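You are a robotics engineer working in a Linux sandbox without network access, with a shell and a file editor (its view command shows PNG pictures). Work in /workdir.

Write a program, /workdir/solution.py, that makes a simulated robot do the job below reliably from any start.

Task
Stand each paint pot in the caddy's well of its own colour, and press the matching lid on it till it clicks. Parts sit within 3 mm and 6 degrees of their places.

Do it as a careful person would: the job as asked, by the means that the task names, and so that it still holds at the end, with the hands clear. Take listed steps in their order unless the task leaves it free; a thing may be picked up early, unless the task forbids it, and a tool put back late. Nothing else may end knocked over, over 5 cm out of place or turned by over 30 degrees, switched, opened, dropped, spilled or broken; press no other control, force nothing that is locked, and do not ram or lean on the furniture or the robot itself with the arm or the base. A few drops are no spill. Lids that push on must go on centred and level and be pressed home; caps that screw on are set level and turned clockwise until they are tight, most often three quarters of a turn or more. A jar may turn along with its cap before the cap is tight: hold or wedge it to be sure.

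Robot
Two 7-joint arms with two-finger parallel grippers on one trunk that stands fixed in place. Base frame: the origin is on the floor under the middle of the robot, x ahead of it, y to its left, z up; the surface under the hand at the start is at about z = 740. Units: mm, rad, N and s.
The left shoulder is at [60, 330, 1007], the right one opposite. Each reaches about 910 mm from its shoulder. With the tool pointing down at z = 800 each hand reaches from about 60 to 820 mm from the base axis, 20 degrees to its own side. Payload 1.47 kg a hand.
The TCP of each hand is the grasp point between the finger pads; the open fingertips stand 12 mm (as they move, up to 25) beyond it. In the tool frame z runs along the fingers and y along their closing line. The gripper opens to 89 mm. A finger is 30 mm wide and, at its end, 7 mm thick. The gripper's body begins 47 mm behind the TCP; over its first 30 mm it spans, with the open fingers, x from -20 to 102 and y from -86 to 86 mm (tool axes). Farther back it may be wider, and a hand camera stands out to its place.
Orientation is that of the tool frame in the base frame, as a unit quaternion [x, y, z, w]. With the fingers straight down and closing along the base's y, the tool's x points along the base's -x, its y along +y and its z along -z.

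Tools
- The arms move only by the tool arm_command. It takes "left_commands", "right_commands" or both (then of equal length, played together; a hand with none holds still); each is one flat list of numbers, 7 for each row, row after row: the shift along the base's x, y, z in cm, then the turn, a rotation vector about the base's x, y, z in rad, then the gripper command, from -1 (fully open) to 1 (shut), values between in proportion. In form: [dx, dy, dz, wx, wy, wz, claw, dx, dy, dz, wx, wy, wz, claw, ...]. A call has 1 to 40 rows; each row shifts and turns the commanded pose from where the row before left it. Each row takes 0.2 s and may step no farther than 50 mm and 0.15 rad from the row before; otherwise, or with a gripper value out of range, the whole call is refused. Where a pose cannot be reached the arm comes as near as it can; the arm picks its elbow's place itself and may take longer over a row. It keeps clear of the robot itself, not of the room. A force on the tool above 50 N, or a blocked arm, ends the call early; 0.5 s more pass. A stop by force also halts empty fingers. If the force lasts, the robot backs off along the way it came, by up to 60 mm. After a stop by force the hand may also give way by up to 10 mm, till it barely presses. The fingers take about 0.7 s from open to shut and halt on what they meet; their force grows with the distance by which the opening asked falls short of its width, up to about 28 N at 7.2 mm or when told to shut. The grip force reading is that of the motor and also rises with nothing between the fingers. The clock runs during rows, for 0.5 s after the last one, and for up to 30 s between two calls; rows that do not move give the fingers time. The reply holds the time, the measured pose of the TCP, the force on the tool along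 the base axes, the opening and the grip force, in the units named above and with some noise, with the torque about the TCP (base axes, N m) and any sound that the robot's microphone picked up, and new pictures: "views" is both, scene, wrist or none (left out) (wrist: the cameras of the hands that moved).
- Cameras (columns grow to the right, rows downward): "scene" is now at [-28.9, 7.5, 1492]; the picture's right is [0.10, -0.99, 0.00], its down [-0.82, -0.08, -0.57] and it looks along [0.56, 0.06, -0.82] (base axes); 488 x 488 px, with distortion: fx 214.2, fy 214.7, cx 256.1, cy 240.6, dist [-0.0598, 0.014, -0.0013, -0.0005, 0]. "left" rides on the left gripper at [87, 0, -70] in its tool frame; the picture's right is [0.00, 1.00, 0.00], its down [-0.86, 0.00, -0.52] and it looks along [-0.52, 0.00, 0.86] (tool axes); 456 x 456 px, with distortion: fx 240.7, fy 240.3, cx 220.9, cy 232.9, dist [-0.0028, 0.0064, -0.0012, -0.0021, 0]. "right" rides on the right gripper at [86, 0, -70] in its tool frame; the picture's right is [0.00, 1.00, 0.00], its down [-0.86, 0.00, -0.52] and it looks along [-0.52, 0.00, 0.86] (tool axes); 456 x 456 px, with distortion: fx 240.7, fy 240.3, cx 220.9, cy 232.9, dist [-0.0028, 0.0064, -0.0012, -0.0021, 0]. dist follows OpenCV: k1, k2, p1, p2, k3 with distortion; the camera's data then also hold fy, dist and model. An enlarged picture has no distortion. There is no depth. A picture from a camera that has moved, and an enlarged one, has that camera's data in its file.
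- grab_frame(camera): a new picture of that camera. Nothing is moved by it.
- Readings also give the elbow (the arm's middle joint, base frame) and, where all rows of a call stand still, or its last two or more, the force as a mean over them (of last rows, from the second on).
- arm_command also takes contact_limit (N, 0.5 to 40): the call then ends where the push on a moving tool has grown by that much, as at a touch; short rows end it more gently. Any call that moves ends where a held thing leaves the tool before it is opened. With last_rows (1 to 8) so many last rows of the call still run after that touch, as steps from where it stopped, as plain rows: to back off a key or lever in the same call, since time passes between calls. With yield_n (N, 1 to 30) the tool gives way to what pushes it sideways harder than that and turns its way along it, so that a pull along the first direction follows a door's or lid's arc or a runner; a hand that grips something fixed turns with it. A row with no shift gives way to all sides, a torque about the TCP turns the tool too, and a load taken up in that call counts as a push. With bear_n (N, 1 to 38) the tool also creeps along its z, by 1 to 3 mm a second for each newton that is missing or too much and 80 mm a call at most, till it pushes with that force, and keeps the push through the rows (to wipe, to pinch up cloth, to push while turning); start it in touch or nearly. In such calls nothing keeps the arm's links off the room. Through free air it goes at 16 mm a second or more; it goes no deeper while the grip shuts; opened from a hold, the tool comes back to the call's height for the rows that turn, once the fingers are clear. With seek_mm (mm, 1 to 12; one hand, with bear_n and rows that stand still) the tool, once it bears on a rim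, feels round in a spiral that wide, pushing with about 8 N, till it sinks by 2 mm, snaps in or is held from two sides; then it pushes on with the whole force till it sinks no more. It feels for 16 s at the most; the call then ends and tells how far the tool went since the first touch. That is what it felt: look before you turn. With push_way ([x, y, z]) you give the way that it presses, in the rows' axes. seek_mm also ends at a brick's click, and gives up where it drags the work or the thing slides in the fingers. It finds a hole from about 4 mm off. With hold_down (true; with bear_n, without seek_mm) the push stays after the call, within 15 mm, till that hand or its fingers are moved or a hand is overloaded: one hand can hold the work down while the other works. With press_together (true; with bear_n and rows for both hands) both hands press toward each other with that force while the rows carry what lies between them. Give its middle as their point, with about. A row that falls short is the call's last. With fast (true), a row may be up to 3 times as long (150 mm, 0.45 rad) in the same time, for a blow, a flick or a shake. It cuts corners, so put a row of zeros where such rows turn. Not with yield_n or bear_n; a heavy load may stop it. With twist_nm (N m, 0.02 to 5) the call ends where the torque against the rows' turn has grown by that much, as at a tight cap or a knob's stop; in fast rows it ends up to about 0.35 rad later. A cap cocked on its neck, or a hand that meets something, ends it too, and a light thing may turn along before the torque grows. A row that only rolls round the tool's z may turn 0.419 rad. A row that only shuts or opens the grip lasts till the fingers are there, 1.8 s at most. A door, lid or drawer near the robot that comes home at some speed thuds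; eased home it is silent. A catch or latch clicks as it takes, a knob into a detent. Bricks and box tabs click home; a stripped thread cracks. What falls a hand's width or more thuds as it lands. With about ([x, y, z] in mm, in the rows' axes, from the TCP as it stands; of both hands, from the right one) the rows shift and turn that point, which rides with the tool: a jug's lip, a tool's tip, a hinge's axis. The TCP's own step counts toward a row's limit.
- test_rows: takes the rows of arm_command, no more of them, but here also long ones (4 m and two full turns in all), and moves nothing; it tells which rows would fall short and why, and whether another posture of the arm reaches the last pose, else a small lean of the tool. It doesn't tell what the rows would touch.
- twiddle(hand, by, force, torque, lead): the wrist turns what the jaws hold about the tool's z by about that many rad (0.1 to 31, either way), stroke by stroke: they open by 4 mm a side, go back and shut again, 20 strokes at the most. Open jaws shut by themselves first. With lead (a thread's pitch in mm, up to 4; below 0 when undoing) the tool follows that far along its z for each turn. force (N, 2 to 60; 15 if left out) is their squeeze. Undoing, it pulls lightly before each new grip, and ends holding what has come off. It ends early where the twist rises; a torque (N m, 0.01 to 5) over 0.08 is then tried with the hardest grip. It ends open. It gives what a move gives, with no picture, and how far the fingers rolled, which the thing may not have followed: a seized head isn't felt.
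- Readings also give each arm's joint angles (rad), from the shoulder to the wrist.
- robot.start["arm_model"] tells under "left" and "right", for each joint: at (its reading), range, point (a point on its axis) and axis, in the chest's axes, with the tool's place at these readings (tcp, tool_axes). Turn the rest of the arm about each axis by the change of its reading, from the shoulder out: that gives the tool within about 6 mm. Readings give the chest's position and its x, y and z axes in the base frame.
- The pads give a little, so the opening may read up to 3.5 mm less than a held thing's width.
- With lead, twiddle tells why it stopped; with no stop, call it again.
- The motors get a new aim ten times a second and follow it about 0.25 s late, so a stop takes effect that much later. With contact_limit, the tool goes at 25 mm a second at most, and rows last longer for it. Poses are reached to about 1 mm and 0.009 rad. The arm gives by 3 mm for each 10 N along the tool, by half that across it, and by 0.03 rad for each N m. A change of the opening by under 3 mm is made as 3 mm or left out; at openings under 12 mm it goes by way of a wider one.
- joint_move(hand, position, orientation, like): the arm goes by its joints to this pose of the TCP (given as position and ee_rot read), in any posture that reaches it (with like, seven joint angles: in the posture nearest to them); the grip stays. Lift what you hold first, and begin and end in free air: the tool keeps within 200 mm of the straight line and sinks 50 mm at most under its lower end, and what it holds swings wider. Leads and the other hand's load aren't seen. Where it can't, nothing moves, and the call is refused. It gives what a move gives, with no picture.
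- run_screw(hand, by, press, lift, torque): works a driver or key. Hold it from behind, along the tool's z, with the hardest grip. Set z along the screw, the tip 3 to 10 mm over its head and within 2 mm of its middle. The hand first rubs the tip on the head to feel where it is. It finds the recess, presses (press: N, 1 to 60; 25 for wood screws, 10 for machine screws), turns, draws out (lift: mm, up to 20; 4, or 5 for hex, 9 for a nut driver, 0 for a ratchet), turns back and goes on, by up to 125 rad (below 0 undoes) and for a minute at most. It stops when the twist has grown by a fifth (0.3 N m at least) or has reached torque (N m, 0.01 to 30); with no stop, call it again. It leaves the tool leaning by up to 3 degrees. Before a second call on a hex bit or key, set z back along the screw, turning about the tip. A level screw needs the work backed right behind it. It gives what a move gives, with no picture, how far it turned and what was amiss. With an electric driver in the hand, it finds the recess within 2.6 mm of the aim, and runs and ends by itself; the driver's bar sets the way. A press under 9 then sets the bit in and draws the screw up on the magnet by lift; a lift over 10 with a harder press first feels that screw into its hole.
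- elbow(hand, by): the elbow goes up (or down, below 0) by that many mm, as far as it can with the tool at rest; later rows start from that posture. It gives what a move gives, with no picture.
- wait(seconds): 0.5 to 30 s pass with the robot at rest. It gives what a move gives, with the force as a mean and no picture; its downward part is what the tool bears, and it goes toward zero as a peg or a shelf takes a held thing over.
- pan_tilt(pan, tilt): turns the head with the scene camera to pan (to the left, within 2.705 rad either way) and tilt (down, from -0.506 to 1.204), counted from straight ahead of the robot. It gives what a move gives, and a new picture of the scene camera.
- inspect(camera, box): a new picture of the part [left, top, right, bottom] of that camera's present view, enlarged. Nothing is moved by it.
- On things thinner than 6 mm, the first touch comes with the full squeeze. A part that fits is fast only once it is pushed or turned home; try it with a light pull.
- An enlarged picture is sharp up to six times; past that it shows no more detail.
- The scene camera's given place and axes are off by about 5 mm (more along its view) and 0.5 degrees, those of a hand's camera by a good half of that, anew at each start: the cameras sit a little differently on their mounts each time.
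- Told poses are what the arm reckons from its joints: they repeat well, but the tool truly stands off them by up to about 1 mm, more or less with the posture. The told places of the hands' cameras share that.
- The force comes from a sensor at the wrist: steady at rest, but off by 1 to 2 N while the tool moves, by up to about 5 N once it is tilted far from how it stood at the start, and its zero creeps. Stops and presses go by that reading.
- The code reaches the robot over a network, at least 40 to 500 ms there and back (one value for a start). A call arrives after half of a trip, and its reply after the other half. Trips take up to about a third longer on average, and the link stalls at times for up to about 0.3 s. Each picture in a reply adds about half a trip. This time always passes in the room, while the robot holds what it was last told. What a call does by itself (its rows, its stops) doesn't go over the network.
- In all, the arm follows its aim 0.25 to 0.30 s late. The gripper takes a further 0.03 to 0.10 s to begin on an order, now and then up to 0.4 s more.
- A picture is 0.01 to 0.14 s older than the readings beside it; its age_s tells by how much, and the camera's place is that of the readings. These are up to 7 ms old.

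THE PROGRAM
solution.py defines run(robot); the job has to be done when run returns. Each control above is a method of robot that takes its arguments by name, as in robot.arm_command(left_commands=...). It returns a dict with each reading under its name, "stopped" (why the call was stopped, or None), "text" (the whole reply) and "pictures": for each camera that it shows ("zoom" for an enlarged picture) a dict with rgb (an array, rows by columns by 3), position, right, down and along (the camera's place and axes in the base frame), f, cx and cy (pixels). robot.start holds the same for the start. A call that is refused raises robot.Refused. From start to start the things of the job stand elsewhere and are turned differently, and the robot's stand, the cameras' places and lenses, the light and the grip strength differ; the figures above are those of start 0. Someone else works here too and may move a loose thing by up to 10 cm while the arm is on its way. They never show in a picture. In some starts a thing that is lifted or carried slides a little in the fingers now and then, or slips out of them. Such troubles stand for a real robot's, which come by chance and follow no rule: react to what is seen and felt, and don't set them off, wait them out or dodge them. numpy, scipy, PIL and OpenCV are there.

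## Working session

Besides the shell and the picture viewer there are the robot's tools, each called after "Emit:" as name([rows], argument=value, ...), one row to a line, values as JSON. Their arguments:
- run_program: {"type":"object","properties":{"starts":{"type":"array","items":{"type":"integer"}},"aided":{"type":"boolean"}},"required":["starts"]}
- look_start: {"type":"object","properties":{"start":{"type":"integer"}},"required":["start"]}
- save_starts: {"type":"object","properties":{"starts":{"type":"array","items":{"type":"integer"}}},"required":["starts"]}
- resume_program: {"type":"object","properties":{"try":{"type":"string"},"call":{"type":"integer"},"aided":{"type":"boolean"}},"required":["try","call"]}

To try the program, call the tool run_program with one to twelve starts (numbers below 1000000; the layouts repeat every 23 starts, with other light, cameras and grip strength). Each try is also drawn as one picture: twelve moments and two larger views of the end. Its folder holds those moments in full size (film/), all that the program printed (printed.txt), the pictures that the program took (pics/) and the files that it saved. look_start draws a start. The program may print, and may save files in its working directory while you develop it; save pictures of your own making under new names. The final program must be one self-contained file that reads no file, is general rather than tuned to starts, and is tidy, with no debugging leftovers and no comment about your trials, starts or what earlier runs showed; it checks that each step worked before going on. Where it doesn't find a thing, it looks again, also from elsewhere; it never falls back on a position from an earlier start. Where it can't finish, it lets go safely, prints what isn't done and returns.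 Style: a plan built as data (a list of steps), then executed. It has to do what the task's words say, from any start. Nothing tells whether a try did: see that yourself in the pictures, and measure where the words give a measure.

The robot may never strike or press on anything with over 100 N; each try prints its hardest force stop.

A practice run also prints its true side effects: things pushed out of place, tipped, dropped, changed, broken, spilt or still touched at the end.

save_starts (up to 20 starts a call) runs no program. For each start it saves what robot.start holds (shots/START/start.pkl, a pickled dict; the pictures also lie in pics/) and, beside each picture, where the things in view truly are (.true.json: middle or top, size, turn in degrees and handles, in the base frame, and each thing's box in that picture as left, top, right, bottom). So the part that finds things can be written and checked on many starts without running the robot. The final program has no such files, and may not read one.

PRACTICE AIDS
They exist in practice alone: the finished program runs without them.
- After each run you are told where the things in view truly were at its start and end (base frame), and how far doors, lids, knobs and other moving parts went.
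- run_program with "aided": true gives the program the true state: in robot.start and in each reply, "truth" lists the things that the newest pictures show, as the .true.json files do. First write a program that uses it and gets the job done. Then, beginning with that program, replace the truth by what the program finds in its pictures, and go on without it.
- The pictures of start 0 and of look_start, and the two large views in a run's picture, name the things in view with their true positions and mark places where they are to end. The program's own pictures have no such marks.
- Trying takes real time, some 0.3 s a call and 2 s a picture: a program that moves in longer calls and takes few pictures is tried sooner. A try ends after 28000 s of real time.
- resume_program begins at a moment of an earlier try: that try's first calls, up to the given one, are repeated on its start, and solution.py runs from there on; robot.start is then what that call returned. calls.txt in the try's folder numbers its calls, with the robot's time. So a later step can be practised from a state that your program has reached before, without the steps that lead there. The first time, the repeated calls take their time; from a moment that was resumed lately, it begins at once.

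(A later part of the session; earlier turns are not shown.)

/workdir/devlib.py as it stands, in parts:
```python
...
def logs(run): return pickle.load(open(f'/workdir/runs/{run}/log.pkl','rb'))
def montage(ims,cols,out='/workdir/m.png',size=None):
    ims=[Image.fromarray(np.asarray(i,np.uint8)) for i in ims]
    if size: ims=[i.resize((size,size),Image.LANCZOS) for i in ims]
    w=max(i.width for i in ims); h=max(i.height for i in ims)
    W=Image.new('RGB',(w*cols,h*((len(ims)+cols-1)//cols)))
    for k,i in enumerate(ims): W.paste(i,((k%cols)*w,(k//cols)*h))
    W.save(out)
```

```bash
cd /workdir && ls -la && ls src runs && cat src/a_head.py src/b_view.py
```

```text
total 6068
drwxr-xr-x  7 agent agent    4096 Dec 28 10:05 .
drwxr-xr-x 22 root  root     4096 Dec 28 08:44 ..
-rw-r--r--  1 agent agent    2299 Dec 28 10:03 colstat.py
-rw-r--r--  1 agent agent     634 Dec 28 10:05 devlib.py
-rw-r--r--  1 agent agent     949 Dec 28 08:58 dv.py
-rw-r--r--  1 agent agent    1025 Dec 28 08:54 lay.py
-rw-r--r--  1 agent agent   24974 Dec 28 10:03 m.png
-rw-r--r--  1 agent agent 3098648 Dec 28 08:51 m0.png
-rw-r--r--  1 agent agent 2986169 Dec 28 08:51 m1.png
-rw-r--r--  1 agent agent     325 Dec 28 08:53 mont.py
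-rw-r--r--  1 agent agent    4615 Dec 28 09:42 p2.py
-rw-r--r--  1 agent agent    4595 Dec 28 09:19 pbase.py
drwxr-xr-x  2 agent agent    4096 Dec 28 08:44 pics
-rw-r--r--  1 agent agent    5000 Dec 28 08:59 proto.py
drwxr-xr-x 11 agent agent    4096 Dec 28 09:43 runs
drwxr-xr-x 28 agent agent    4096 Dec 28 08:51 shots
-rw-r--r--  1 agent agent    9210 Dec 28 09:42 solution.py
drwxr-xr-x  2 agent agent    4096 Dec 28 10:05 src
drwxr-xr-x  3 agent agent    4096 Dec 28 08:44 start0
-rw-r--r--  1 agent agent     579 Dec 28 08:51 summ.py
-rw-r--r--  1 agent agent    1750 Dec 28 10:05 t1.py
runs:
003_start0
004_start0
005_start1
006_start1
007_start0
008_start2
008_start4
008_start6
008_start9

src:
a_head.py
b_view.py
"""Stand six paint pots in the caddy's wells of their colours and press their lids on.

The head camera finds things roughly; a hand camera, trued on the caddy's rings, measures
them before each grasp and each placing.  Units: mm, rad, N; base frame unless said otherwise.
"""
from collections import namedtuple

import cv2
import numpy as np
from scipy.optimize import least_squares
from scipy.spatial.transform import Rotation

UP = np.array([0.0, 0.0, 1.0])
DEG = np.pi / 180

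# ----------------------------------------------------------------------------- the kit

# Middles of the wells in the caddy's own frame.
WELLS = {"red": (-112.5, -44.5), "orange": (-90.0, 18.5), "yellow": (-33.0, 44.5),
         "green": (33.0, 44.5), "blue": (90.0, 18.5), "purple": (112.5, -44.5)}
COLOURS = list(WELLS)
RING = 28.0            # outer radius of the painted ring round a well
CADDY_HEIGHT = 26.0
CADDY_MARGIN = 33.0    # the caddy's edge runs this far outside the wells' middles
WELL_DEPTH = 14.0

# Log chroma with the table top at zero: each paint as seen bare and through a pot's wall.
PAINTS = {"red": ((0.89, 0.60), (0.52, 0.26)), "orange": ((0.58, 1.02), (0.46, 0.46)),
          "yellow": ((0.25, 1.15), (0.235, 0.60)), "green": ((-0.29, 0.29), (-0.11, 0.14)),
          "blue": ((-0.25, -0.48), (-0.08, -0.28)), "purple": ((0.39, -0.29), (0.26, -0.14))}
BACKGROUNDS = {"table": (0.0, 0.0), "wood": (0.27, 0.43), "grey": (0.17, 0.11)}
TABLE_TINT = (-0.17, -0.10)   # the table top's own log chroma under white light


def unit(v):
    return v / np.maximum(np.linalg.norm(v, axis=-1, keepdims=True), 1e-9)


def heading(angle):
    return np.stack([np.cos(angle), np.sin(angle), 0 * angle], -1)


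def spin(angle):
    return Rotation.from_rotvec(angle * UP).as_matrix()


class Caddy(namedtuple("Caddy", "x y top yaw")):
    """Where the caddy stands: the middle of its top face, and its turn."""

    def place(self, local):
        local = np.asarray(local, float)
        return local @ spin(self.yaw)[:, :2].T + self[:3]

    def well(self, colour):
        return self.place(WELLS[colour])

    def distance(self, points):
        """How far points lie outside the caddy's outline, seen from above (below 0: inside)."""
        local = (np.asarray(points)[..., :2] - self[:2]) @ spin(self.yaw)[:2, :2]
        normals = heading(np.arange(36) * 10 * DEG)[:, :2]
        extent = (np.array(list(WELLS.values())) @ normals.T).max(0) + CADDY_MARGIN
        return (local @ normals.T - extent).max(-1)


# ----------------------------------------------------------------------------- pictures

def sample(image, pixels):
    """Values of an image at pixel positions; zero outside it."""
    flat = np.asarray(pixels, np.float32).reshape(-1, 2)
    rows = np.resize(flat, (len(flat) // 512 + 1, 512, 2))
    values = cv2.remap(image, rows, None, cv2.INTER_LINEAR)
    return values.reshape((-1,) + image.shape[2:])[:len(flat)].reshape(
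        np.shape(pixels)[:-1] + image.shape[2:])


def chroma_of(rgb):
    r, g, b = np.moveaxis(np.log(rgb + 12), -1, 0)
    return np.stack([(r - g) / 2 ** 0.5, (r + g - 2 * b) / 6 ** 0.5], -1).astype(np.float32)


def table_tint(picture):
    """The log chroma that the table top has in this camera and this light."""
    rgb = cv2.blur(picture["rgb"].astype(np.float32), (5, 5))[::3, ::3]
    chroma = chroma_of(rgb[rgb.max(-1) > 60])
    tint = np.array(TABLE_TINT)
    for reach in (0.13, 0.1, 0.06):
        near = chroma[np.linalg.norm((chroma - tint) * (1.5, 1), axis=1) < reach]
        if len(near) > 100:
            tint = np.median(near, axis=0)
    return tint


class View:
    """A picture with its camera.  mount (shift and turn, camera axes) corrects the told pose."""

    def __init__(self, picture, tint, mount=np.zeros(6)):
        self.picture = picture
        self.set_mount(mount)
        self.rgb = cv2.GaussianBlur(picture["rgb"].astype(np.float32), (0, 0), 0.8)
        self.size = self.rgb.shape[1]
        self.chroma = chroma_of(self.rgb) - np.float32(tint)
        self.open = np.ones(self.rgb.shape[:2], np.float32)   # 0 where the hand hides the scene
        self.masks = self.classify()
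        dx, dy = (cv2.Sobel(self.rgb, -1, *order) / 8 for order in ((1, 0), (0, 1)))
        self.edges = np.dstack([(dx * dx - dy * dy).sum(-1), 2 * (dx * dy).sum(-1)])

    def set_mount(self, mount):
        axes = np.array([self.picture[k] for k in ("right", "down", "along")], float)
        self.eye = self.picture["position"] + mount[:3] @ axes
        self.axes = Rotation.from_rotvec(mount[3:]).as_matrix() @ axes

    def classify(self):
        """For each paint and background, the pixels that are nearest to it in colour."""
        gaps = {}
        for name, (bare, veiled) in PAINTS.items():
            span = np.float32(bare) - np.float32(veiled)
            rel = self.chroma - np.float32(veiled)
            part = np.clip(rel @ span / (span @ span), 0, 1.6)
            gaps[name] = np.linalg.norm(rel - part[..., None] * span, axis=-1)
        for name, chroma in BACKGROUNDS.items():
            gaps[name] = np.linalg.norm(self.chroma - np.float32(chroma), axis=-1)
        nearest = np.argmin(list(gaps.values()), axis=0)
        nearest[self.rgb.max(-1) < 25] = -1
        return {name: cv2.GaussianBlur(np.float32(nearest == k), (0, 0), 0.8)
                for k, name in enumerate(gaps)}

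    def project(self, points):
        cam = self.picture
        local = (points - self.eye) @ self.axes.T
        depth = np.maximum(local[..., 2], 1.0)
        x, y = local[..., 0] / depth, local[..., 1] / depth
        if "dist" in cam:
            k1, k2, p1, p2, k3 = cam["dist"]
            rr = np.minimum(x * x + y * y, 4.0)
            gain = 1 + rr * (k1 + rr * (k2 + rr * k3))
            x, y = (x * gain + 2 * p1 * x * y + p2 * (rr + 2 * x * x),
                    y * gain + 2 * p2 * x * y + p1 * (rr + 2 * y * y))
        pixels = np.stack([cam["f"] * x + cam["cx"], cam.get("fy", cam["f"]) * y + cam["cy"]], -1)
        return np.clip(pixels, -5000, 5000)

    def hide(self, points):
        """Mark what lies behind the convex body with these corners as not seen."""
        hull = cv2.convexHull(self.project(points).round().astype(np.int32))
        cv2.fillConvexPoly(self.open, hull, 0.0)


# ----------------------------------------------------------------------------- finding the caddy

def spot_caddy(views, top, low, high):
    """Best match of the six rings within a box of the table, and how many rings it amounts to."""
    step = 3.0
    xs, ys = (np.arange(a - 160, b + 160, step) for a, b in zip(low, high))
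    grid = np.stack(np.meshgrid(xs, ys, [top], indexing="ij"), -1)[:, :, 0]
    radius = np.hypot(*np.meshgrid(*[np.arange(-12, 13) * step] * 2))
    band, wood = (np.float32((radius > a) & (radius < b)) for a, b in ((20, RING), (RING + 1, 34)))
    pixels = [view.project(grid) for view in views]
    seen = [sample(view.open, p) for view, p in zip(views, pixels)]

    def matched(name, kernel):
        flat = np.max([sample(v.masks[name], p) * s for v, p, s in zip(views, pixels, seen)], 0)
        return cv2.filter2D(flat, -1, kernel / kernel.sum())

    surround = np.minimum(matched("wood", wood) * 3, 1)
    rings = {colour: matched(colour, band) * surround for colour in COLOURS}
    edge = int(130 / step)
    best = (-1.0, None)
    for yaw in np.arange(180) * 2 * DEG:
        total = 0
        for colour, ring in rings.items():
            i, j = edge + np.round(spin(yaw)[:2, :2] @ WELLS[colour] / step).astype(int)
            total = total + ring[i:i + len(xs) - 2 * edge, j:j + len(ys) - 2 * edge]
        i, j = np.unravel_index(total.argmax(), total.shape)
        if total[i, j] > best[0]:
            best = (float(total[i, j]), Caddy(xs[i + edge], ys[j + edge], top, yaw))
    return best[1], best[0]


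def ring_edges(view, caddy, window):
    """Rings' outer edges near where this caddy has them: (points on the caddy, pixels, normals)."""
    outward = heading(np.arange(72) * 5 * DEG)[:, :2]
    offsets = np.linspace(-window, window, int(8 * window) + 1)
    found = []
    for colour, middle in WELLS.items():
        local = middle + RING * outward
        here = view.project(caddy.place(local))
        normal = unit(np.roll(here, -1, 0) - np.roll(here, 1, 0)) @ [[0, 1], [-1, 0]]
        rays = local[:, None] + offsets[:, None] * outward[:, None]
        inner, outer = (view.project(caddy.place(rays + gap * outward[:, None]))
                        for gap in (-0.8, 0.8))
        toward = np.subtract(PAINTS[colour][0], BACKGROUNDS["wood"])
        rise = (sample(view.chroma, inner) - sample(view.chroma, outer)) @ toward / (toward @ toward)
        rise *= sample(view.open, inner) * sample(view.open, outer) > 0.99
        peak = rise.argmax(1)
        weight = np.maximum(rise - 0.6 * rise.max(1, keepdims=True), 0) + 1e-9
        weight *= abs(offsets - offsets[peak][:, None]) < 1.5
        offset = weight @ offsets / weight.sum(1)
        edge = view.project(caddy.place(local + offset[:, None] * outward))
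        beyond = view.project(caddy.place(local + (offset[:, None] + 2) * outward))
        good = ((rise.max(1) > 0.15) & (abs(offsets[peak]) < window - 0.3)
                & (sample(view.masks["wood"], beyond) > 0.3))
        found.append(np.hstack([local, edge, normal])[good])
    return np.hsplit(np.vstack(found), 3)


def fit_caddy(views, caddy, true_mount=False):
    """Fit the rings' edges, and with true_mount the camera's mount as well.

    Returns the caddy, the mount and the number of edge points that agree with both.
    """
    start = np.r_[caddy, np.zeros(6 if true_mount else 0)]
    spread = np.array([50, 50, 0.1, 1, 3, 3, 3, 0.006, 0.006, 0.006])[:len(start)]

    def misses(x, edges):
        rows = []
        for view, (local, pixels, normals) in zip(views, edges):
            if true_mount:
                view.set_mount(x[4:])
            rows.append(((view.project(Caddy(*x[:4]).place(local)) - pixels) * normals).sum(1))
        return np.concatenate(rows)

    x = start
    for window in (8, 4, 2, 2):
        edges = [ring_edges(view, Caddy(*x[:4]), window) for view in views]
        x = least_squares(lambda x: np.r_[misses(x, edges), 0.5 * (x - start) / spread], x,
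                          loss="soft_l1", f_scale=window / 6, x_scale=spread).x
        agree = int((abs(misses(x, edges)) < 1.0).sum())
    return Caddy(*x[:4]), x[4:], agree
```

```bash
cd /workdir && cat pbase.py p2.py devlib.py dv.py lay.py mont.py t1.py
```

```text
import numpy as np, time
from scipy.spatial.transform import Rotation as R
COL=['red','orange','yellow','green','blue','purple']
WELL=dict(zip(COL,[(-112.5,-44.5),(-90,18.5),(-33,44.5),(33,44.5),(90,18.5),(112.5,-44.5)]))
SH={'left':np.array([60,330,1007.]),'right':np.array([60,-330,1007.])}
def rot(az,tilt):
    return R.from_euler('z',az,degrees=True)*R.from_euler('y',-tilt,degrees=True)*R.from_euler('x',180,degrees=True)
def ext(w): return np.interp(w,[0,18,31,40,44.5,53,61,75,89],[24.3,25.2,24.8,24.2,23.7,22.5,21,17.5,12.3])
def claw(w): return float(np.clip(1-2*w/89,-1,1))
class B:
    def __init__(s,robot):
        s.robot=robot; s.r=robot.start; s.g={'left':-1,'right':-1}; s.cmd={h:s.pose(h) for h in SH}; s.T={}; s.note(s.r)
    def note(s,r):
        for t in r.get('truth',[]) or []: s.T[t['name']]=t
    def pose(s,h): return np.array(s.r[h+'_position']),R.from_quat(s.r[h+'_ee_rot'])
    def rows(s,h,p,Q,g,step,still,rv=None):
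        p0,Q0=s.cmd[h]; d=np.array(p)-p0; w=(Q*Q0.inv()).as_rotvec() if rv is None else np.array(rv)
        n=max(1,int(np.ceil(np.linalg.norm(d)/step)),int(np.ceil(np.linalg.norm(w)/.14)))
        return (list(d/n/10)+list(w/n)+[g])*n+[0,0,0,0,0,0,g]*still
    def go(s,h,p=None,Q=None,w=None,step=45,still=0,rv=None,tag='',**kw):
        if p is None: p=s.cmd[h][0]
        if Q is None: Q=s.cmd[h][1]
        if w is not None: s.g[h]=claw(w)
        kw[h+'_commands']=s.rows(h,p,Q,s.g[h],step,still,rv)
        r=s.robot.arm_command(**kw); s.r=r; s.note(r)
        s.cmd[h]=(np.array(p,float),Q)
        if r['stopped'] or 'bear_n' in kw or np.linalg.norm(s.pose(h)[0]-p)>3: s.cmd[h]=s.pose(h)
        extra=[l for l in r['text'].split('\n') if not l.startswith(('left_','right_','chest','head','clock','left joints','right joints'))]
        print(tag,h[0],np.round(p,1),'->',r[h+'_position'],'F',r[h+'_contact_force'],'w',r[h+'_width'],r[h+'_grip_force'],'t',r['clock'],[e[:150] for e in extra] or ''); return r
def azim(h,p): return np.degrees(np.arctan2(p[1]-SH[h][1],p[0]-SH[h][0]))
def tcp(xy,zlow,w,az,t):
    """TCP so that the lowest finger corner is at zlow and the axis passes the pad well."""
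    tr=np.radians(t); e=ext(w)
    xe=-min(11,t*0.4)
    fwd=e*np.sin(tr)+xe*np.cos(tr)
    u=np.array([np.cos(np.radians(az)),np.sin(np.radians(az))])
    return np.array([*(np.array(xy)-fwd*u),zlow+e*np.cos(tr)+15*np.sin(tr)])
def well(b,c):
    T=b.T['paint caddy']; a=np.radians(T['yaw']); return np.array(T['centre'][:2])+np.array([[np.cos(a),-np.sin(a)],[np.sin(a),np.cos(a)]])@WELL[c]
PARK={'left':[330,480,950],'right':[330,-480,950]}
def setup(b):
    b.go('left',PARK['left'],rot(0,0),rv=[0,0,np.pi]); b.go('right',PARK['right'],rot(0,0),rv=[0,0,-np.pi])
    b.note(b.robot.grab_frame(camera='scene'))
def short(t): return t['centre'],t['tilt'],t['foot_top_z']
def move_part(b,h,c,kind,t,off=(0,0)):
    name=c+(' paint pot' if kind=='pot' else ' pot lid'); w=36 if kind=='pot' else 43
    zl=764 if kind=='pot' else 741.5
    print('=====',name,h,t,off)
    p=b.T[name]['centre'][:2]; az=azim(h,p)
    g=tcp(p,zl,w,az,t); b.go(h,[g[0],g[1],g[2]+(60 if kind=='pot' else 80)],rot(az,t),w=w+16,still=1,views='wrist')
    p=b.T[name]['centre'][:2]; g=tcp(p,zl,w,az,t)
    b.go(h,g+[0,0,18 if kind=='pot' else 14]); b.go(h,g,contact_limit=4); b.go(h,w=0,tag='grip')
    b.go(h,g+[0,0,70],step=25)
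    q=well(b,c); az2=azim(h,q); g2=tcp(q+off,zl,w,az2,t)
    b.go(h,g2+[0,0,70],rot(az2,t),step=30,still=1,views='wrist'); print(short(b.T[name]))
    q=well(b,c); g2=tcp(q+off,zl,w,az2,t)
    if kind=='pot':
        b.go(h,g2+[0,0,31],step=20,still=1); r=b.go(h,g2+[0,0,-2],contact_limit=8,views='wrist',tag='insert'); print('rise',r[h+'_position'][2]-g2[2],short(b.T[name]))
        if r[h+'_position'][2]-g2[2]>20:
            r=b.go(h,still=3,bear_n=8,seek_mm=5,push_way=[0,0,-1],views='wrist',tag='seek'); print('rise',r[h+'_position'][2]-g2[2],short(b.T[name]))
    else:
        top=b.T[c+' paint pot']['foot_top_z'][1]
        b.go(h,g2+[0,0,top-740+4],step=20,still=1,views='wrist'); r=b.go(h,g2+[0,0,top-740-14],contact_limit=5,views='wrist',tag='touch'); print('rise',r[h+'_position'][2]-g2[2]+740-top,short(b.T[name]))
        for k in range(14):
            r=b.go(h,b.cmd[h][0]+[0,0,-1.0],tag='push')
            if abs(r[h+'_contact_force'][2])>36: break
        b.note(b.robot.grab_frame(camera=h)); print(short(b.T[name]))
        b.go(h,b.cmd[h][0]+[0,0,6])
    b.go(h,w=w+8,tag='open'); b.go(h,b.cmd[h][0]+[0,0,60],step=25,still=1,views='wrist'); print(short(b.T[name]),'well',well(b,c), short(b.T['paint caddy']))
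import pickle
def wrist(h,p,Q):
    z=Q.apply([0,0,1]); d=SH[h]-(p-246.7*z); a=d@z
    return np.hypot(a,np.linalg.norm(d-a*z)-76)
LOG=[]
def rec(b,label,r,h=None,**kw):
    for cam,pic in r['pictures'].items():
        LOG.append(dict(label=label,hand=h,cam=cam,pic=pic,truth=dict(b.T),seen=[t['name'] for t in r.get('truth',[]) or []],pose=None if h is None else (b.r[h+'_position'],b.r[h+'_ee_rot']),width=None if h is None else b.r[h+'_width'],**kw))
def rel(b,h,name):
    p,Q=b.pose(h); t=b.T[name]; return np.round(Q.inv().apply(np.array(t['centre'])-p),1),t['tilt']
def need(h,xy,z):
    for t in range(0,55,5):
        az=azim(h,xy)
        if all(wrist(h,tcp(xy,z+dz,40,az,t),rot(az,t))<625 for dz in (0,70)): return t
    return 55
def survey(b,label):
    for box in ([95,135,220,260],[190,135,315,260],[285,135,410,260]):
        r=b.robot.inspect(camera='scene',box=box); b.note(r); rec(b,label,r)
def part(b,c,kind,last):
    name=c+(' paint pot' if kind=='pot' else ' pot lid'); w=36 if kind=='pot' else 43
    zl=757 if kind=='pot' else 741.5
    p=b.T[name]['centre'][:2]; q=well(b,c)
    t,h=min((max(need(h,p,zl),need(h,q,780))+(0 if h==last else 4),h) for h in SH); t=max(need(h,p,zl),need(h,q,780))
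    if last and h!=last: b.go(last,b.cmd[last][0]+[0,0,30]); b.go(last,PARK[last],rot(0,0))
    print('=====',name,h,t)
    for k in range(3):
        az=azim(h,p); g=tcp(p,zl,w,az,t); g[2]+=815-zl
        r=b.go(h,g,rot(az,t),w=w+18,still=1,views='wrist'); rec(b,'pre',r,h,name=name)
        p2=b.T[name]['centre'][:2]; moved=np.linalg.norm(np.array(p2)-p); p=p2
        if moved<4: break
        print('MOVED',name,moved)
    g=tcp(p,zl,w,az,t)
    b.go(h,g+[0,0,24 if kind=='pot' else 14]); b.go(h,g,contact_limit=4); r=b.go(h,w=0,tag='grip')
    if r[h+'_width']<20:
        print('EMPTY'); r=b.go(h,g+[0,0,70],w=60,views='wrist'); print(short(b.T[name])); return h
    r=b.go(h,g+[0,0,68],step=25,still=1,views='wrist',tag='lift'); rec(b,'lift',r,h,name=name); print('REL',rel(b,h,name))
    def lost(r):
        if r[h+'_width']>25 and not (r['stopped'] and 'force' not in r['stopped']): return False
        print('LOST',r['stopped']); r=b.go(h,w=60,still=6,views='wrist'); rec(b,'lost',r,h,name=name); b.go(h,PARK[h],rot(0,0)); survey(b,'lostsurvey'); print('LIES',short(b.T[name])); return True
    if lost(r): return h
    for k in range(3):
        az2=azim(h,q); g2=tcp(q,zl,w,az2,t)
        r=b.go(h,g2+[0,0,68],rot(az2,t),step=30,still=1,views='wrist',tag='carry'); rec(b,'over',r,h,name=name); print('REL',rel(b,h,name))
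        if lost(r): return h
        q2=well(b,c); moved=np.linalg.norm(q2-q); q=q2
        if moved<4: break
        print('MOVED caddy',moved)
    r=b.robot.inspect(camera=h,box=[140,195,300,355]); b.note(r); rec(b,'held',r,h,name=name)
    d=np.array(b.T[name]['centre']); g2=b.cmd[h][0]+[*(q-d[:2]),0]; bottom=b.T[name]['foot_top_z'][0]
    if kind=='pot':
        b.go(h,g2+[0,0,771-bottom],step=20,still=1); r=b.go(h,g2+[0,0,749-bottom],contact_limit=8,tag='insert')
    else:
        b.go(h,g2+[0,0,795-bottom],step=20,still=1); r=b.go(h,g2+[0,0,778-bottom],contact_limit=8,tag='insert')
    print('bottom at',r[h+'_position'][2]-g2[2]+bottom)
    if kind=='lid':
        for f in (30,38):
            r=b.go(h,still=3,bear_n=f,push_way=[0,0,-1],tag='bear%d'%f,**({'yield_n':3} if c in('red','blue') else {}))
            if 'snap' in r['text']: break
        b.go(h,still=2,tag='relax')
    b.go(h,w=w+8,tag='open'); z=b.cmd[h][0]+[0,0,45 if kind=='pot' else 35]
    r=b.go(h,z,step=25,still=1,views='wrist'); rec(b,'post',r,h,name=name); print('END',short(b.T[name]),'well',well(b,c).round(1), short(b.T['paint caddy']))
    return h
def run(robot):
    b=B(robot); setup(b)
    try:
        r=robot.pan_tilt(pan=0,tilt=0.85); b.r=r; b.note(r); rec(b,'scene',r); survey(b,'survey')
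        for h in SH:
            c=np.array(b.T['paint caddy']['centre'][:2]); az=azim(h,c)
            for da,t,z in ((0,30,200),(-70,0,170),(70,0,170)):
                Q=rot(az+da,t); u=np.array([np.cos(np.radians(az)),np.sin(np.radians(az)),0])
                cam=np.array([*c,766+z])+(0 if t else 1)*(Q.apply([60,0,0])); p=cam-Q.apply([87,0,-70])
                while wrist(h,p,Q)>615: p-=5*u
                r=b.go(h,p,Q,still=2,views='wrist'); rec(b,'calib',r,h)
            b.go(h,PARK[h],rot(0,0))
        last=None
        for kind in('pot','lid'):
            for c in ['yellow','orange','red','purple','blue','green']: last=part(b,c,kind,last)
        b.go(last,PARK[last],rot(0,0)); survey(b,'final')
    finally: pickle.dump(LOG,open('log.pkl','wb'))
import pickle,numpy as np,cv2,time
from PIL import Image
def build(*parts):
    ns={}; exec(''.join(open(f'/workdir/src/{p}.py').read() for p in parts),ns); return ns
def logs(run): return pickle.load(open(f'/workdir/runs/{run}/log.pkl','rb'))
def montage(ims,cols,out='/workdir/m.png',size=None):
    ims=[Image.fromarray(np.asarray(i,np.uint8)) for i in ims]
    if size: ims=[i.resize((size,size),Image.LANCZOS) for i in ims]
    w=max(i.width for i in ims); h=max(i.height for i in ims)
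    W=Image.new('RGB',(w*cols,h*((len(ims)+cols-1)//cols)))
    for k,i in enumerate(ims): W.paste(i,((k%cols)*w,(k//cols)*h))
    W.save(out)
import json,numpy as np,cv2
from PIL import Image
def load(p):
    p=p.replace('.png','').replace('.json','')
    d=json.load(open(p+'.json')); d={k:(np.array(v,float) if isinstance(v,list) else v) for k,v in d.items()}
    d['rgb']=np.array(Image.open(p+'.png').convert('RGB')); return d
def proj(c,P):
    q=(np.asarray(P,float)-c['position'])@np.array([c['right'],c['down'],c['along']]).T
    x=q[...,0]/q[...,2]; y=q[...,1]/q[...,2]
    k1,k2,p1,p2,k3=c.get('dist',np.zeros(5)); r=x*x+y*y; s=1+r*(k1+r*(k2+r*k3))
    return np.stack([c['f']*(x*s+2*p1*x*y+p2*(r+2*x*x))+c['cx'], c.get('fy',c['f'])*(y*s+p1*(r+2*y*y)+2*p2*x*y)+c['cy']],-1)
def ortho(c,ctr,yaw,w,h,z,res):
    a=np.radians(yaw); u,v=np.meshgrid(np.arange(-w/2,w/2,res),-np.arange(-h/2,h/2,res))
    P=np.stack([ctr[0]+u*np.cos(a)-v*np.sin(a),ctr[1]+u*np.sin(a)+v*np.cos(a),0*u+z],-1)
    m=proj(c,P).astype(np.float32); return cv2.remap(c['rgb'],m[...,0],m[...,1],cv2.INTER_CUBIC)
import json,glob,numpy as np
def layout(s):
    T={}
    for f in glob.glob(f'/workdir/shots/{s}/pics/*.true.json'):
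        for t in json.load(open(f))['things']: T[t['name']]=t
    return T
COL=['red','orange','yellow','green','blue','purple']
if __name__=='__main__':
  S={'L':np.array([60,330]),'R':np.array([60,-330])}
  for s in range(23):
    T=layout(s); c=T['paint caddy']; a=np.radians(c['yaw']); Rm=np.array([[np.cos(a),-np.sin(a)],[np.sin(a),np.cos(a)]])
    W=[np.array(c['centre'][:2])+Rm@np.array(w) for w in [(-114,-47),(-90,12),(-33,47),(33,47),(90,12),(114,-47)]]
    out=[]
    for k,col in enumerate(COL):
        for kind in (' paint pot',' pot lid'):
            p=np.array(T[col+kind]['centre'][:2])
            d={h:(np.linalg.norm(p-S[h]),np.linalg.norm(W[k]-S[h])) for h in S}
            h=min(d,key=lambda h:max(d[h]))
            out.append('%s%d/%d'%(h,*d[h]))
    print(s,' '.join(out[0::2]),'|',' '.join(out[1::2]), [ (t['centre'],t['size'],t['tilt']) for n,t in T.items() if 'leaflet' in n])
import sys
from PIL import Image
out=sys.argv[1]; cols=int(sys.argv[2]); fs=sys.argv[3:]
ims=[Image.open(f).convert('RGB') for f in fs]
w=max(i.width for i in ims); h=max(i.height for i in ims)
W=Image.new('RGB',(w*cols,h*((len(ims)+cols-1)//cols)))
for k,i in enumerate(ims): W.paste(i,((k%cols)*w,(k//cols)*h))
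W.save(out)
from devlib import *
globals().update(build('a_head','b_view'))
np.set_printoptions(precision=2,suppress=True,linewidth=200)
ALL=[]
for s in (2,4,6,9):
    L=logs(f'008_start{s}')
    for h in('left','right','scene'):
        T=np.array([table_tint(e['pic']) for e in L if e['cam']==h]); print(s,h,'tint',T.mean(0),T.std(0))
    for h in('left','right'):
        E=[e for e in L if e['label']=='calib' and e['hand']==h]
        V=[View(e['pic'],table_tint(E[0]['pic'])) for e in E]
        t0=time.time(); tr=E[0]['truth']['paint caddy']
        c,n=spot_caddy(V[:1],766,np.array(tr['centre'][:2])-120,np.array(tr['centre'][:2])+120); t1=time.time()
        c2,m,ag=fit_caddy(V,c,True)
        print(s,h,tr['centre'],tr['yaw'],np.array(c),round(n,1),np.array(c2)*[1,1,1,1/DEG],m*[1,1,1,57.3,57.3,57.3],ag,round(t1-t0,2),round(time.time()-t1,2))
        ALL.append((V,c2,m,[ring_edges(v,c2,2) for v in V]))
W0=np.array(list(WELLS.values()))
def res(x):
    W=x[:12].reshape(6,2); r=x[12]; out=[]
    for k,(V,c,m,E) in enumerate(ALL):
        y=x[13+10*k:23+10*k]
        for v,(loc,px,n) in zip(V,E):
            i=np.linalg.norm(loc[:,None]-W0,axis=-1).argmin(1); l=W[i]+(loc-W0[i])*r/RING
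            v.set_mount(y[4:]); out.append(((v.project(Caddy(*y[:4]).place(l))-px)*n).sum(1))
        out.append([(y[2]-766)*2]); out.append(y[4:]/[3,3,3,.006,.006,.006]*.5)
    out.append([100*W[:,0].sum(),100*(W[0,1]-W[5,1]),100*(W[0,1]+W[5,1]+W[2,1]+W[3,1])])
    return np.concatenate(out)
x0=np.r_[W0.ravel(),RING,np.concatenate([np.r_[c,m] for V,c,m,E in ALL])]
r=least_squares(res,x0,loss='soft_l1',f_scale=.3,x_scale='jac'); print(r.x[:13],np.median(abs(r.fun)))
for k in range(len(ALL)): print(r.x[13+10*k:23+10*k]*[1,1,1,57.3,1,1,1,57.3,57.3,57.3])
```

```bash
cd /workdir && cat > t2.py <<'E'
from devlib import *
L=logs('008_start4')
from collections import Counter
print(Counter((e['label'],e['cam']) for e in L))
pre=[e for e in L if e['label']=='pre']
montage([e['pic']['rgb'] for e in pre[:12]],4)
print(pre[0]['truth']['red paint pot']); print(pre[0]['truth']['red pot lid']); print(list(pre[0]['truth']))
print({k:v for k,v in pre[0]['pic'].items() if k!='rgb'})
E
python t2.py; cat runs/008_start4/calls.txt | head -30; ls runs/008_start4
```

```text
Counter({('held', 'zoom'): 12, ('pre', 'right'): 9, ('lift', 'right'): 7, ('over', 'right'): 7, ('post', 'right'): 7, ('pre', 'left'): 5, ('lift', 'left'): 5, ('over', 'left'): 5, ('post', 'left'): 5, ('survey', 'zoom'): 3, ('calib', 'left'): 3, ('calib', 'right'): 3, ('final', 'zoom'): 3, ('scene', 'scene'): 1})
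{'name': 'red paint pot', 'centre': [385.0, 46.0, 759.0], 'size': [36.0, 36.0, 38.0], 'yaw': 12.0, 'tilt': 0, 'foot_top_z': [740.0, 778.0]}
{'name': 'red pot lid', 'centre': [437.0, -400.0, 746.0], 'size': [43.0, 43.0, 12.0], 'yaw': -83.0, 'tilt': 0, 'foot_top_z': [740.0, 752.0]}
['paint caddy', 'red paint pot', 'orange paint pot', 'yellow paint pot', 'green paint pot', 'blue paint pot', 'purple paint pot', 'red pot lid', 'orange pot lid', 'yellow pot lid', 'green pot lid', 'blue pot lid', 'purple pot lid', 'painted ladybird', 'red rose head', 'pink daisy head', 'leaf pair', 'leaflet', 'purple bud head']
{'position': array([560.8, 189.2, 917.5]), 'right': array([ 0.7184, -0.6956, -0.003 ]), 'down': array([-0.6229, -0.6452,  0.4425]), 'along': array([-0.3097, -0.316 , -0.8968]), 'f': 240.7, 'cx': 220.9, 'cy': 232.9, 'fy': 240.3, 'dist': array([-0.0028,  0.0064, -0.0012, -0.0021,  0.    ]), 'model': 'radial', 'age_s': 0.025}
1 5.2 s arm_command
2 10.5 s arm_command
3 10.6 s grab_frame
4 11.8 s pan_tilt
5 11.9 s inspect
6 12.1 s inspect
7 12.2 s inspect
8 16.1 s arm_command
9 19.2 s arm_command
10 24.0 s arm_command
11 28.2 s arm_command
12 31.7 s arm_command
13 34.8 s arm_command
14 39.5 s arm_command
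15 42.8 s arm_command
16 46.6 s arm_command
17 47.9 s arm_command
18 49.2 s arm_command
19 50.9 s arm_command
20 52.5 s arm_command
21 54.3 s arm_command
22 55.9 s arm_command
23 58.6 s arm_command
24 58.7 s inspect
25 60.0 s arm_command
26 61.6 s arm_command
27 62.6 s arm_command
28 63.8 s arm_command
29 65.5 s arm_command
30 69.8 s arm_command
calls.txt
film
film.png
log.pkl
pics
printed.txt
solution.py
```

View /workdir/m.png

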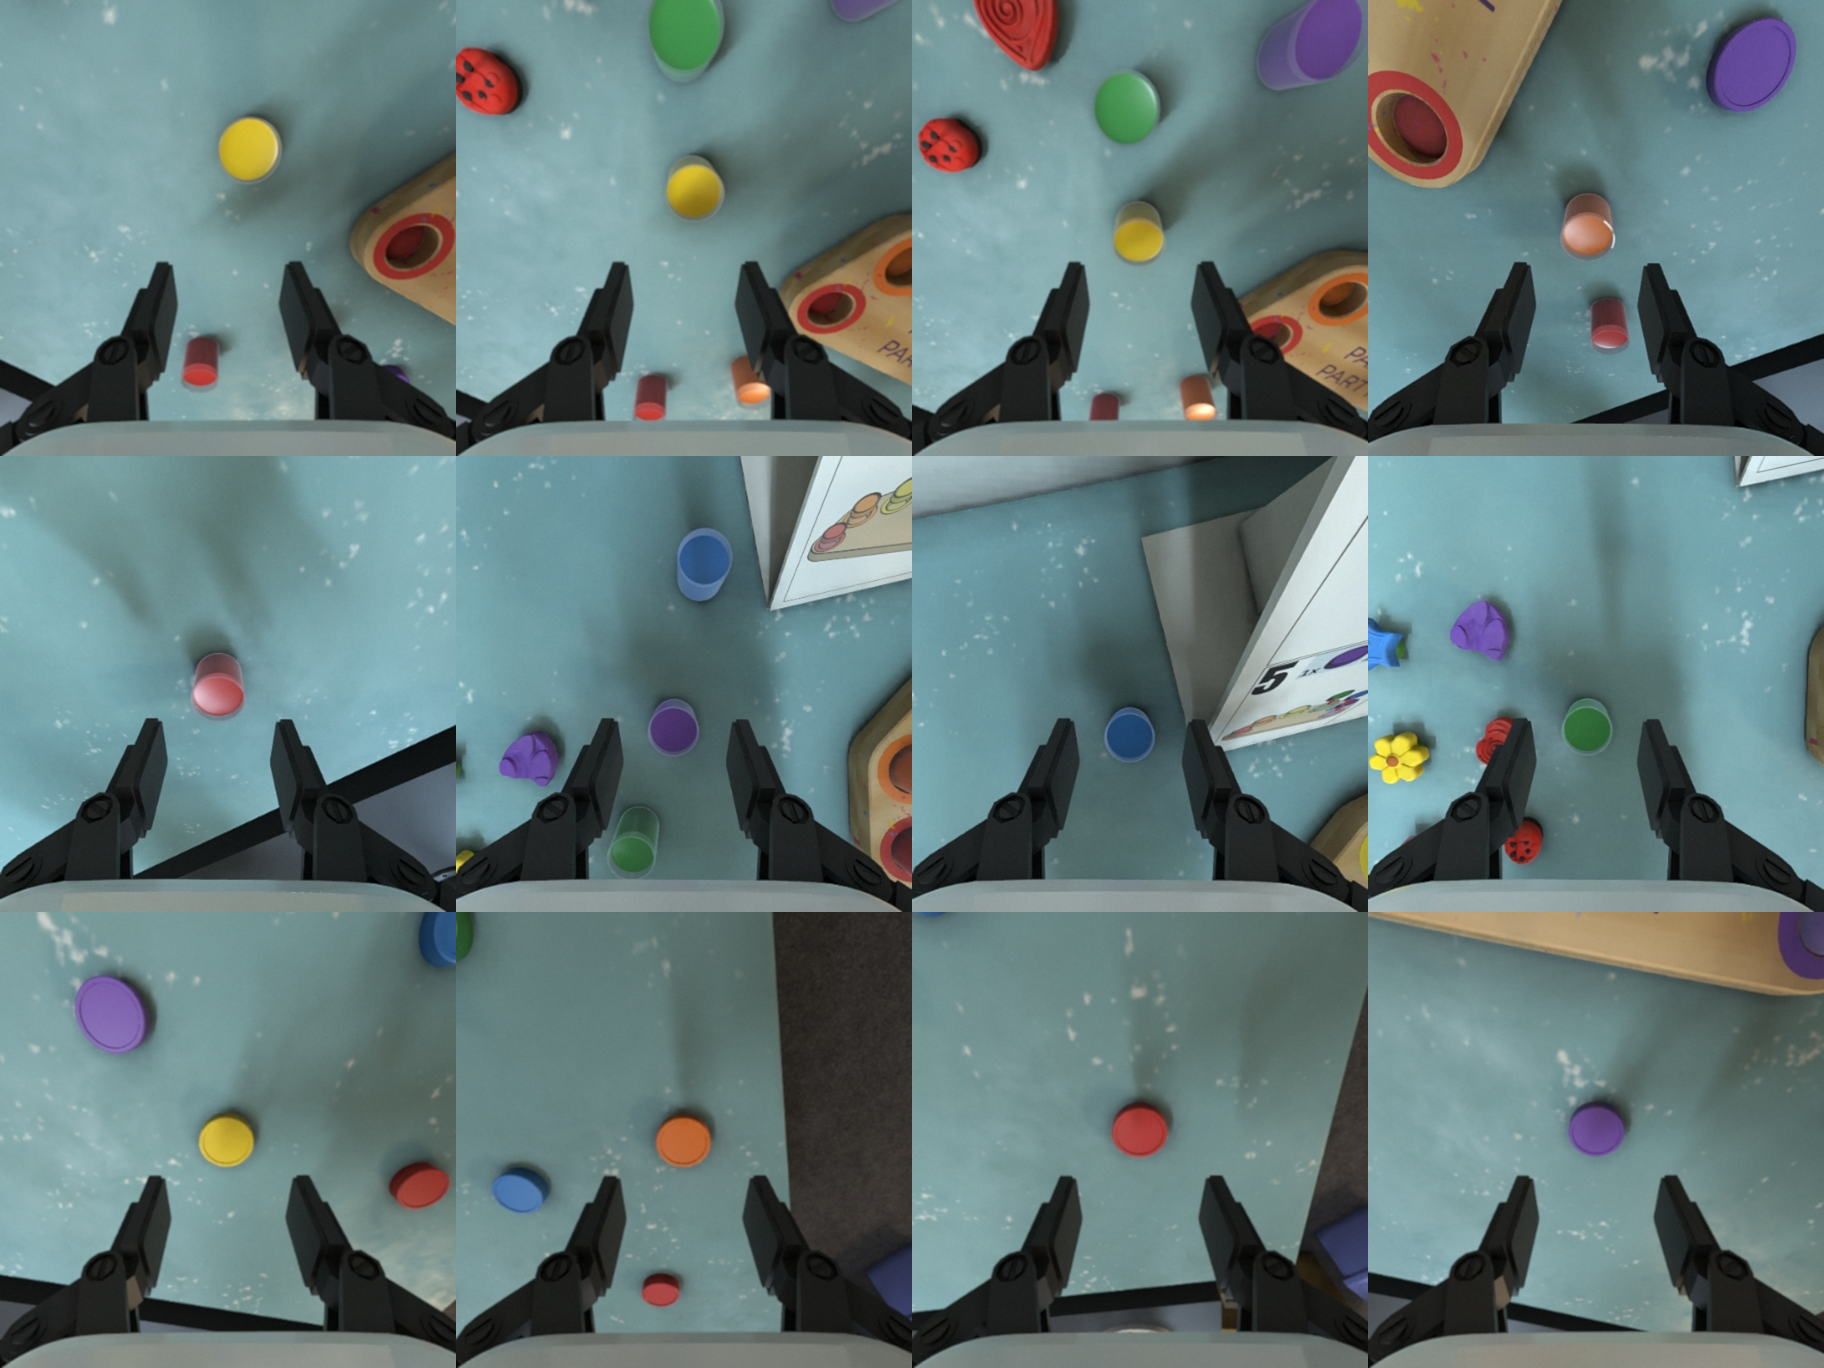

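```bash
cd /workdir && cat > t2.py <<'E'
from devlib import *
L=logs('008_start4')
ims=[]
for lab in ('over','held','post'):
    E=[e for e in L if e['label']==lab]
    ims+=[E[k]['pic']['rgb'] for k in (0,2,4,7)]
montage(ims,4,size=400)
E
python t2.py
```

```text
(no output)
```

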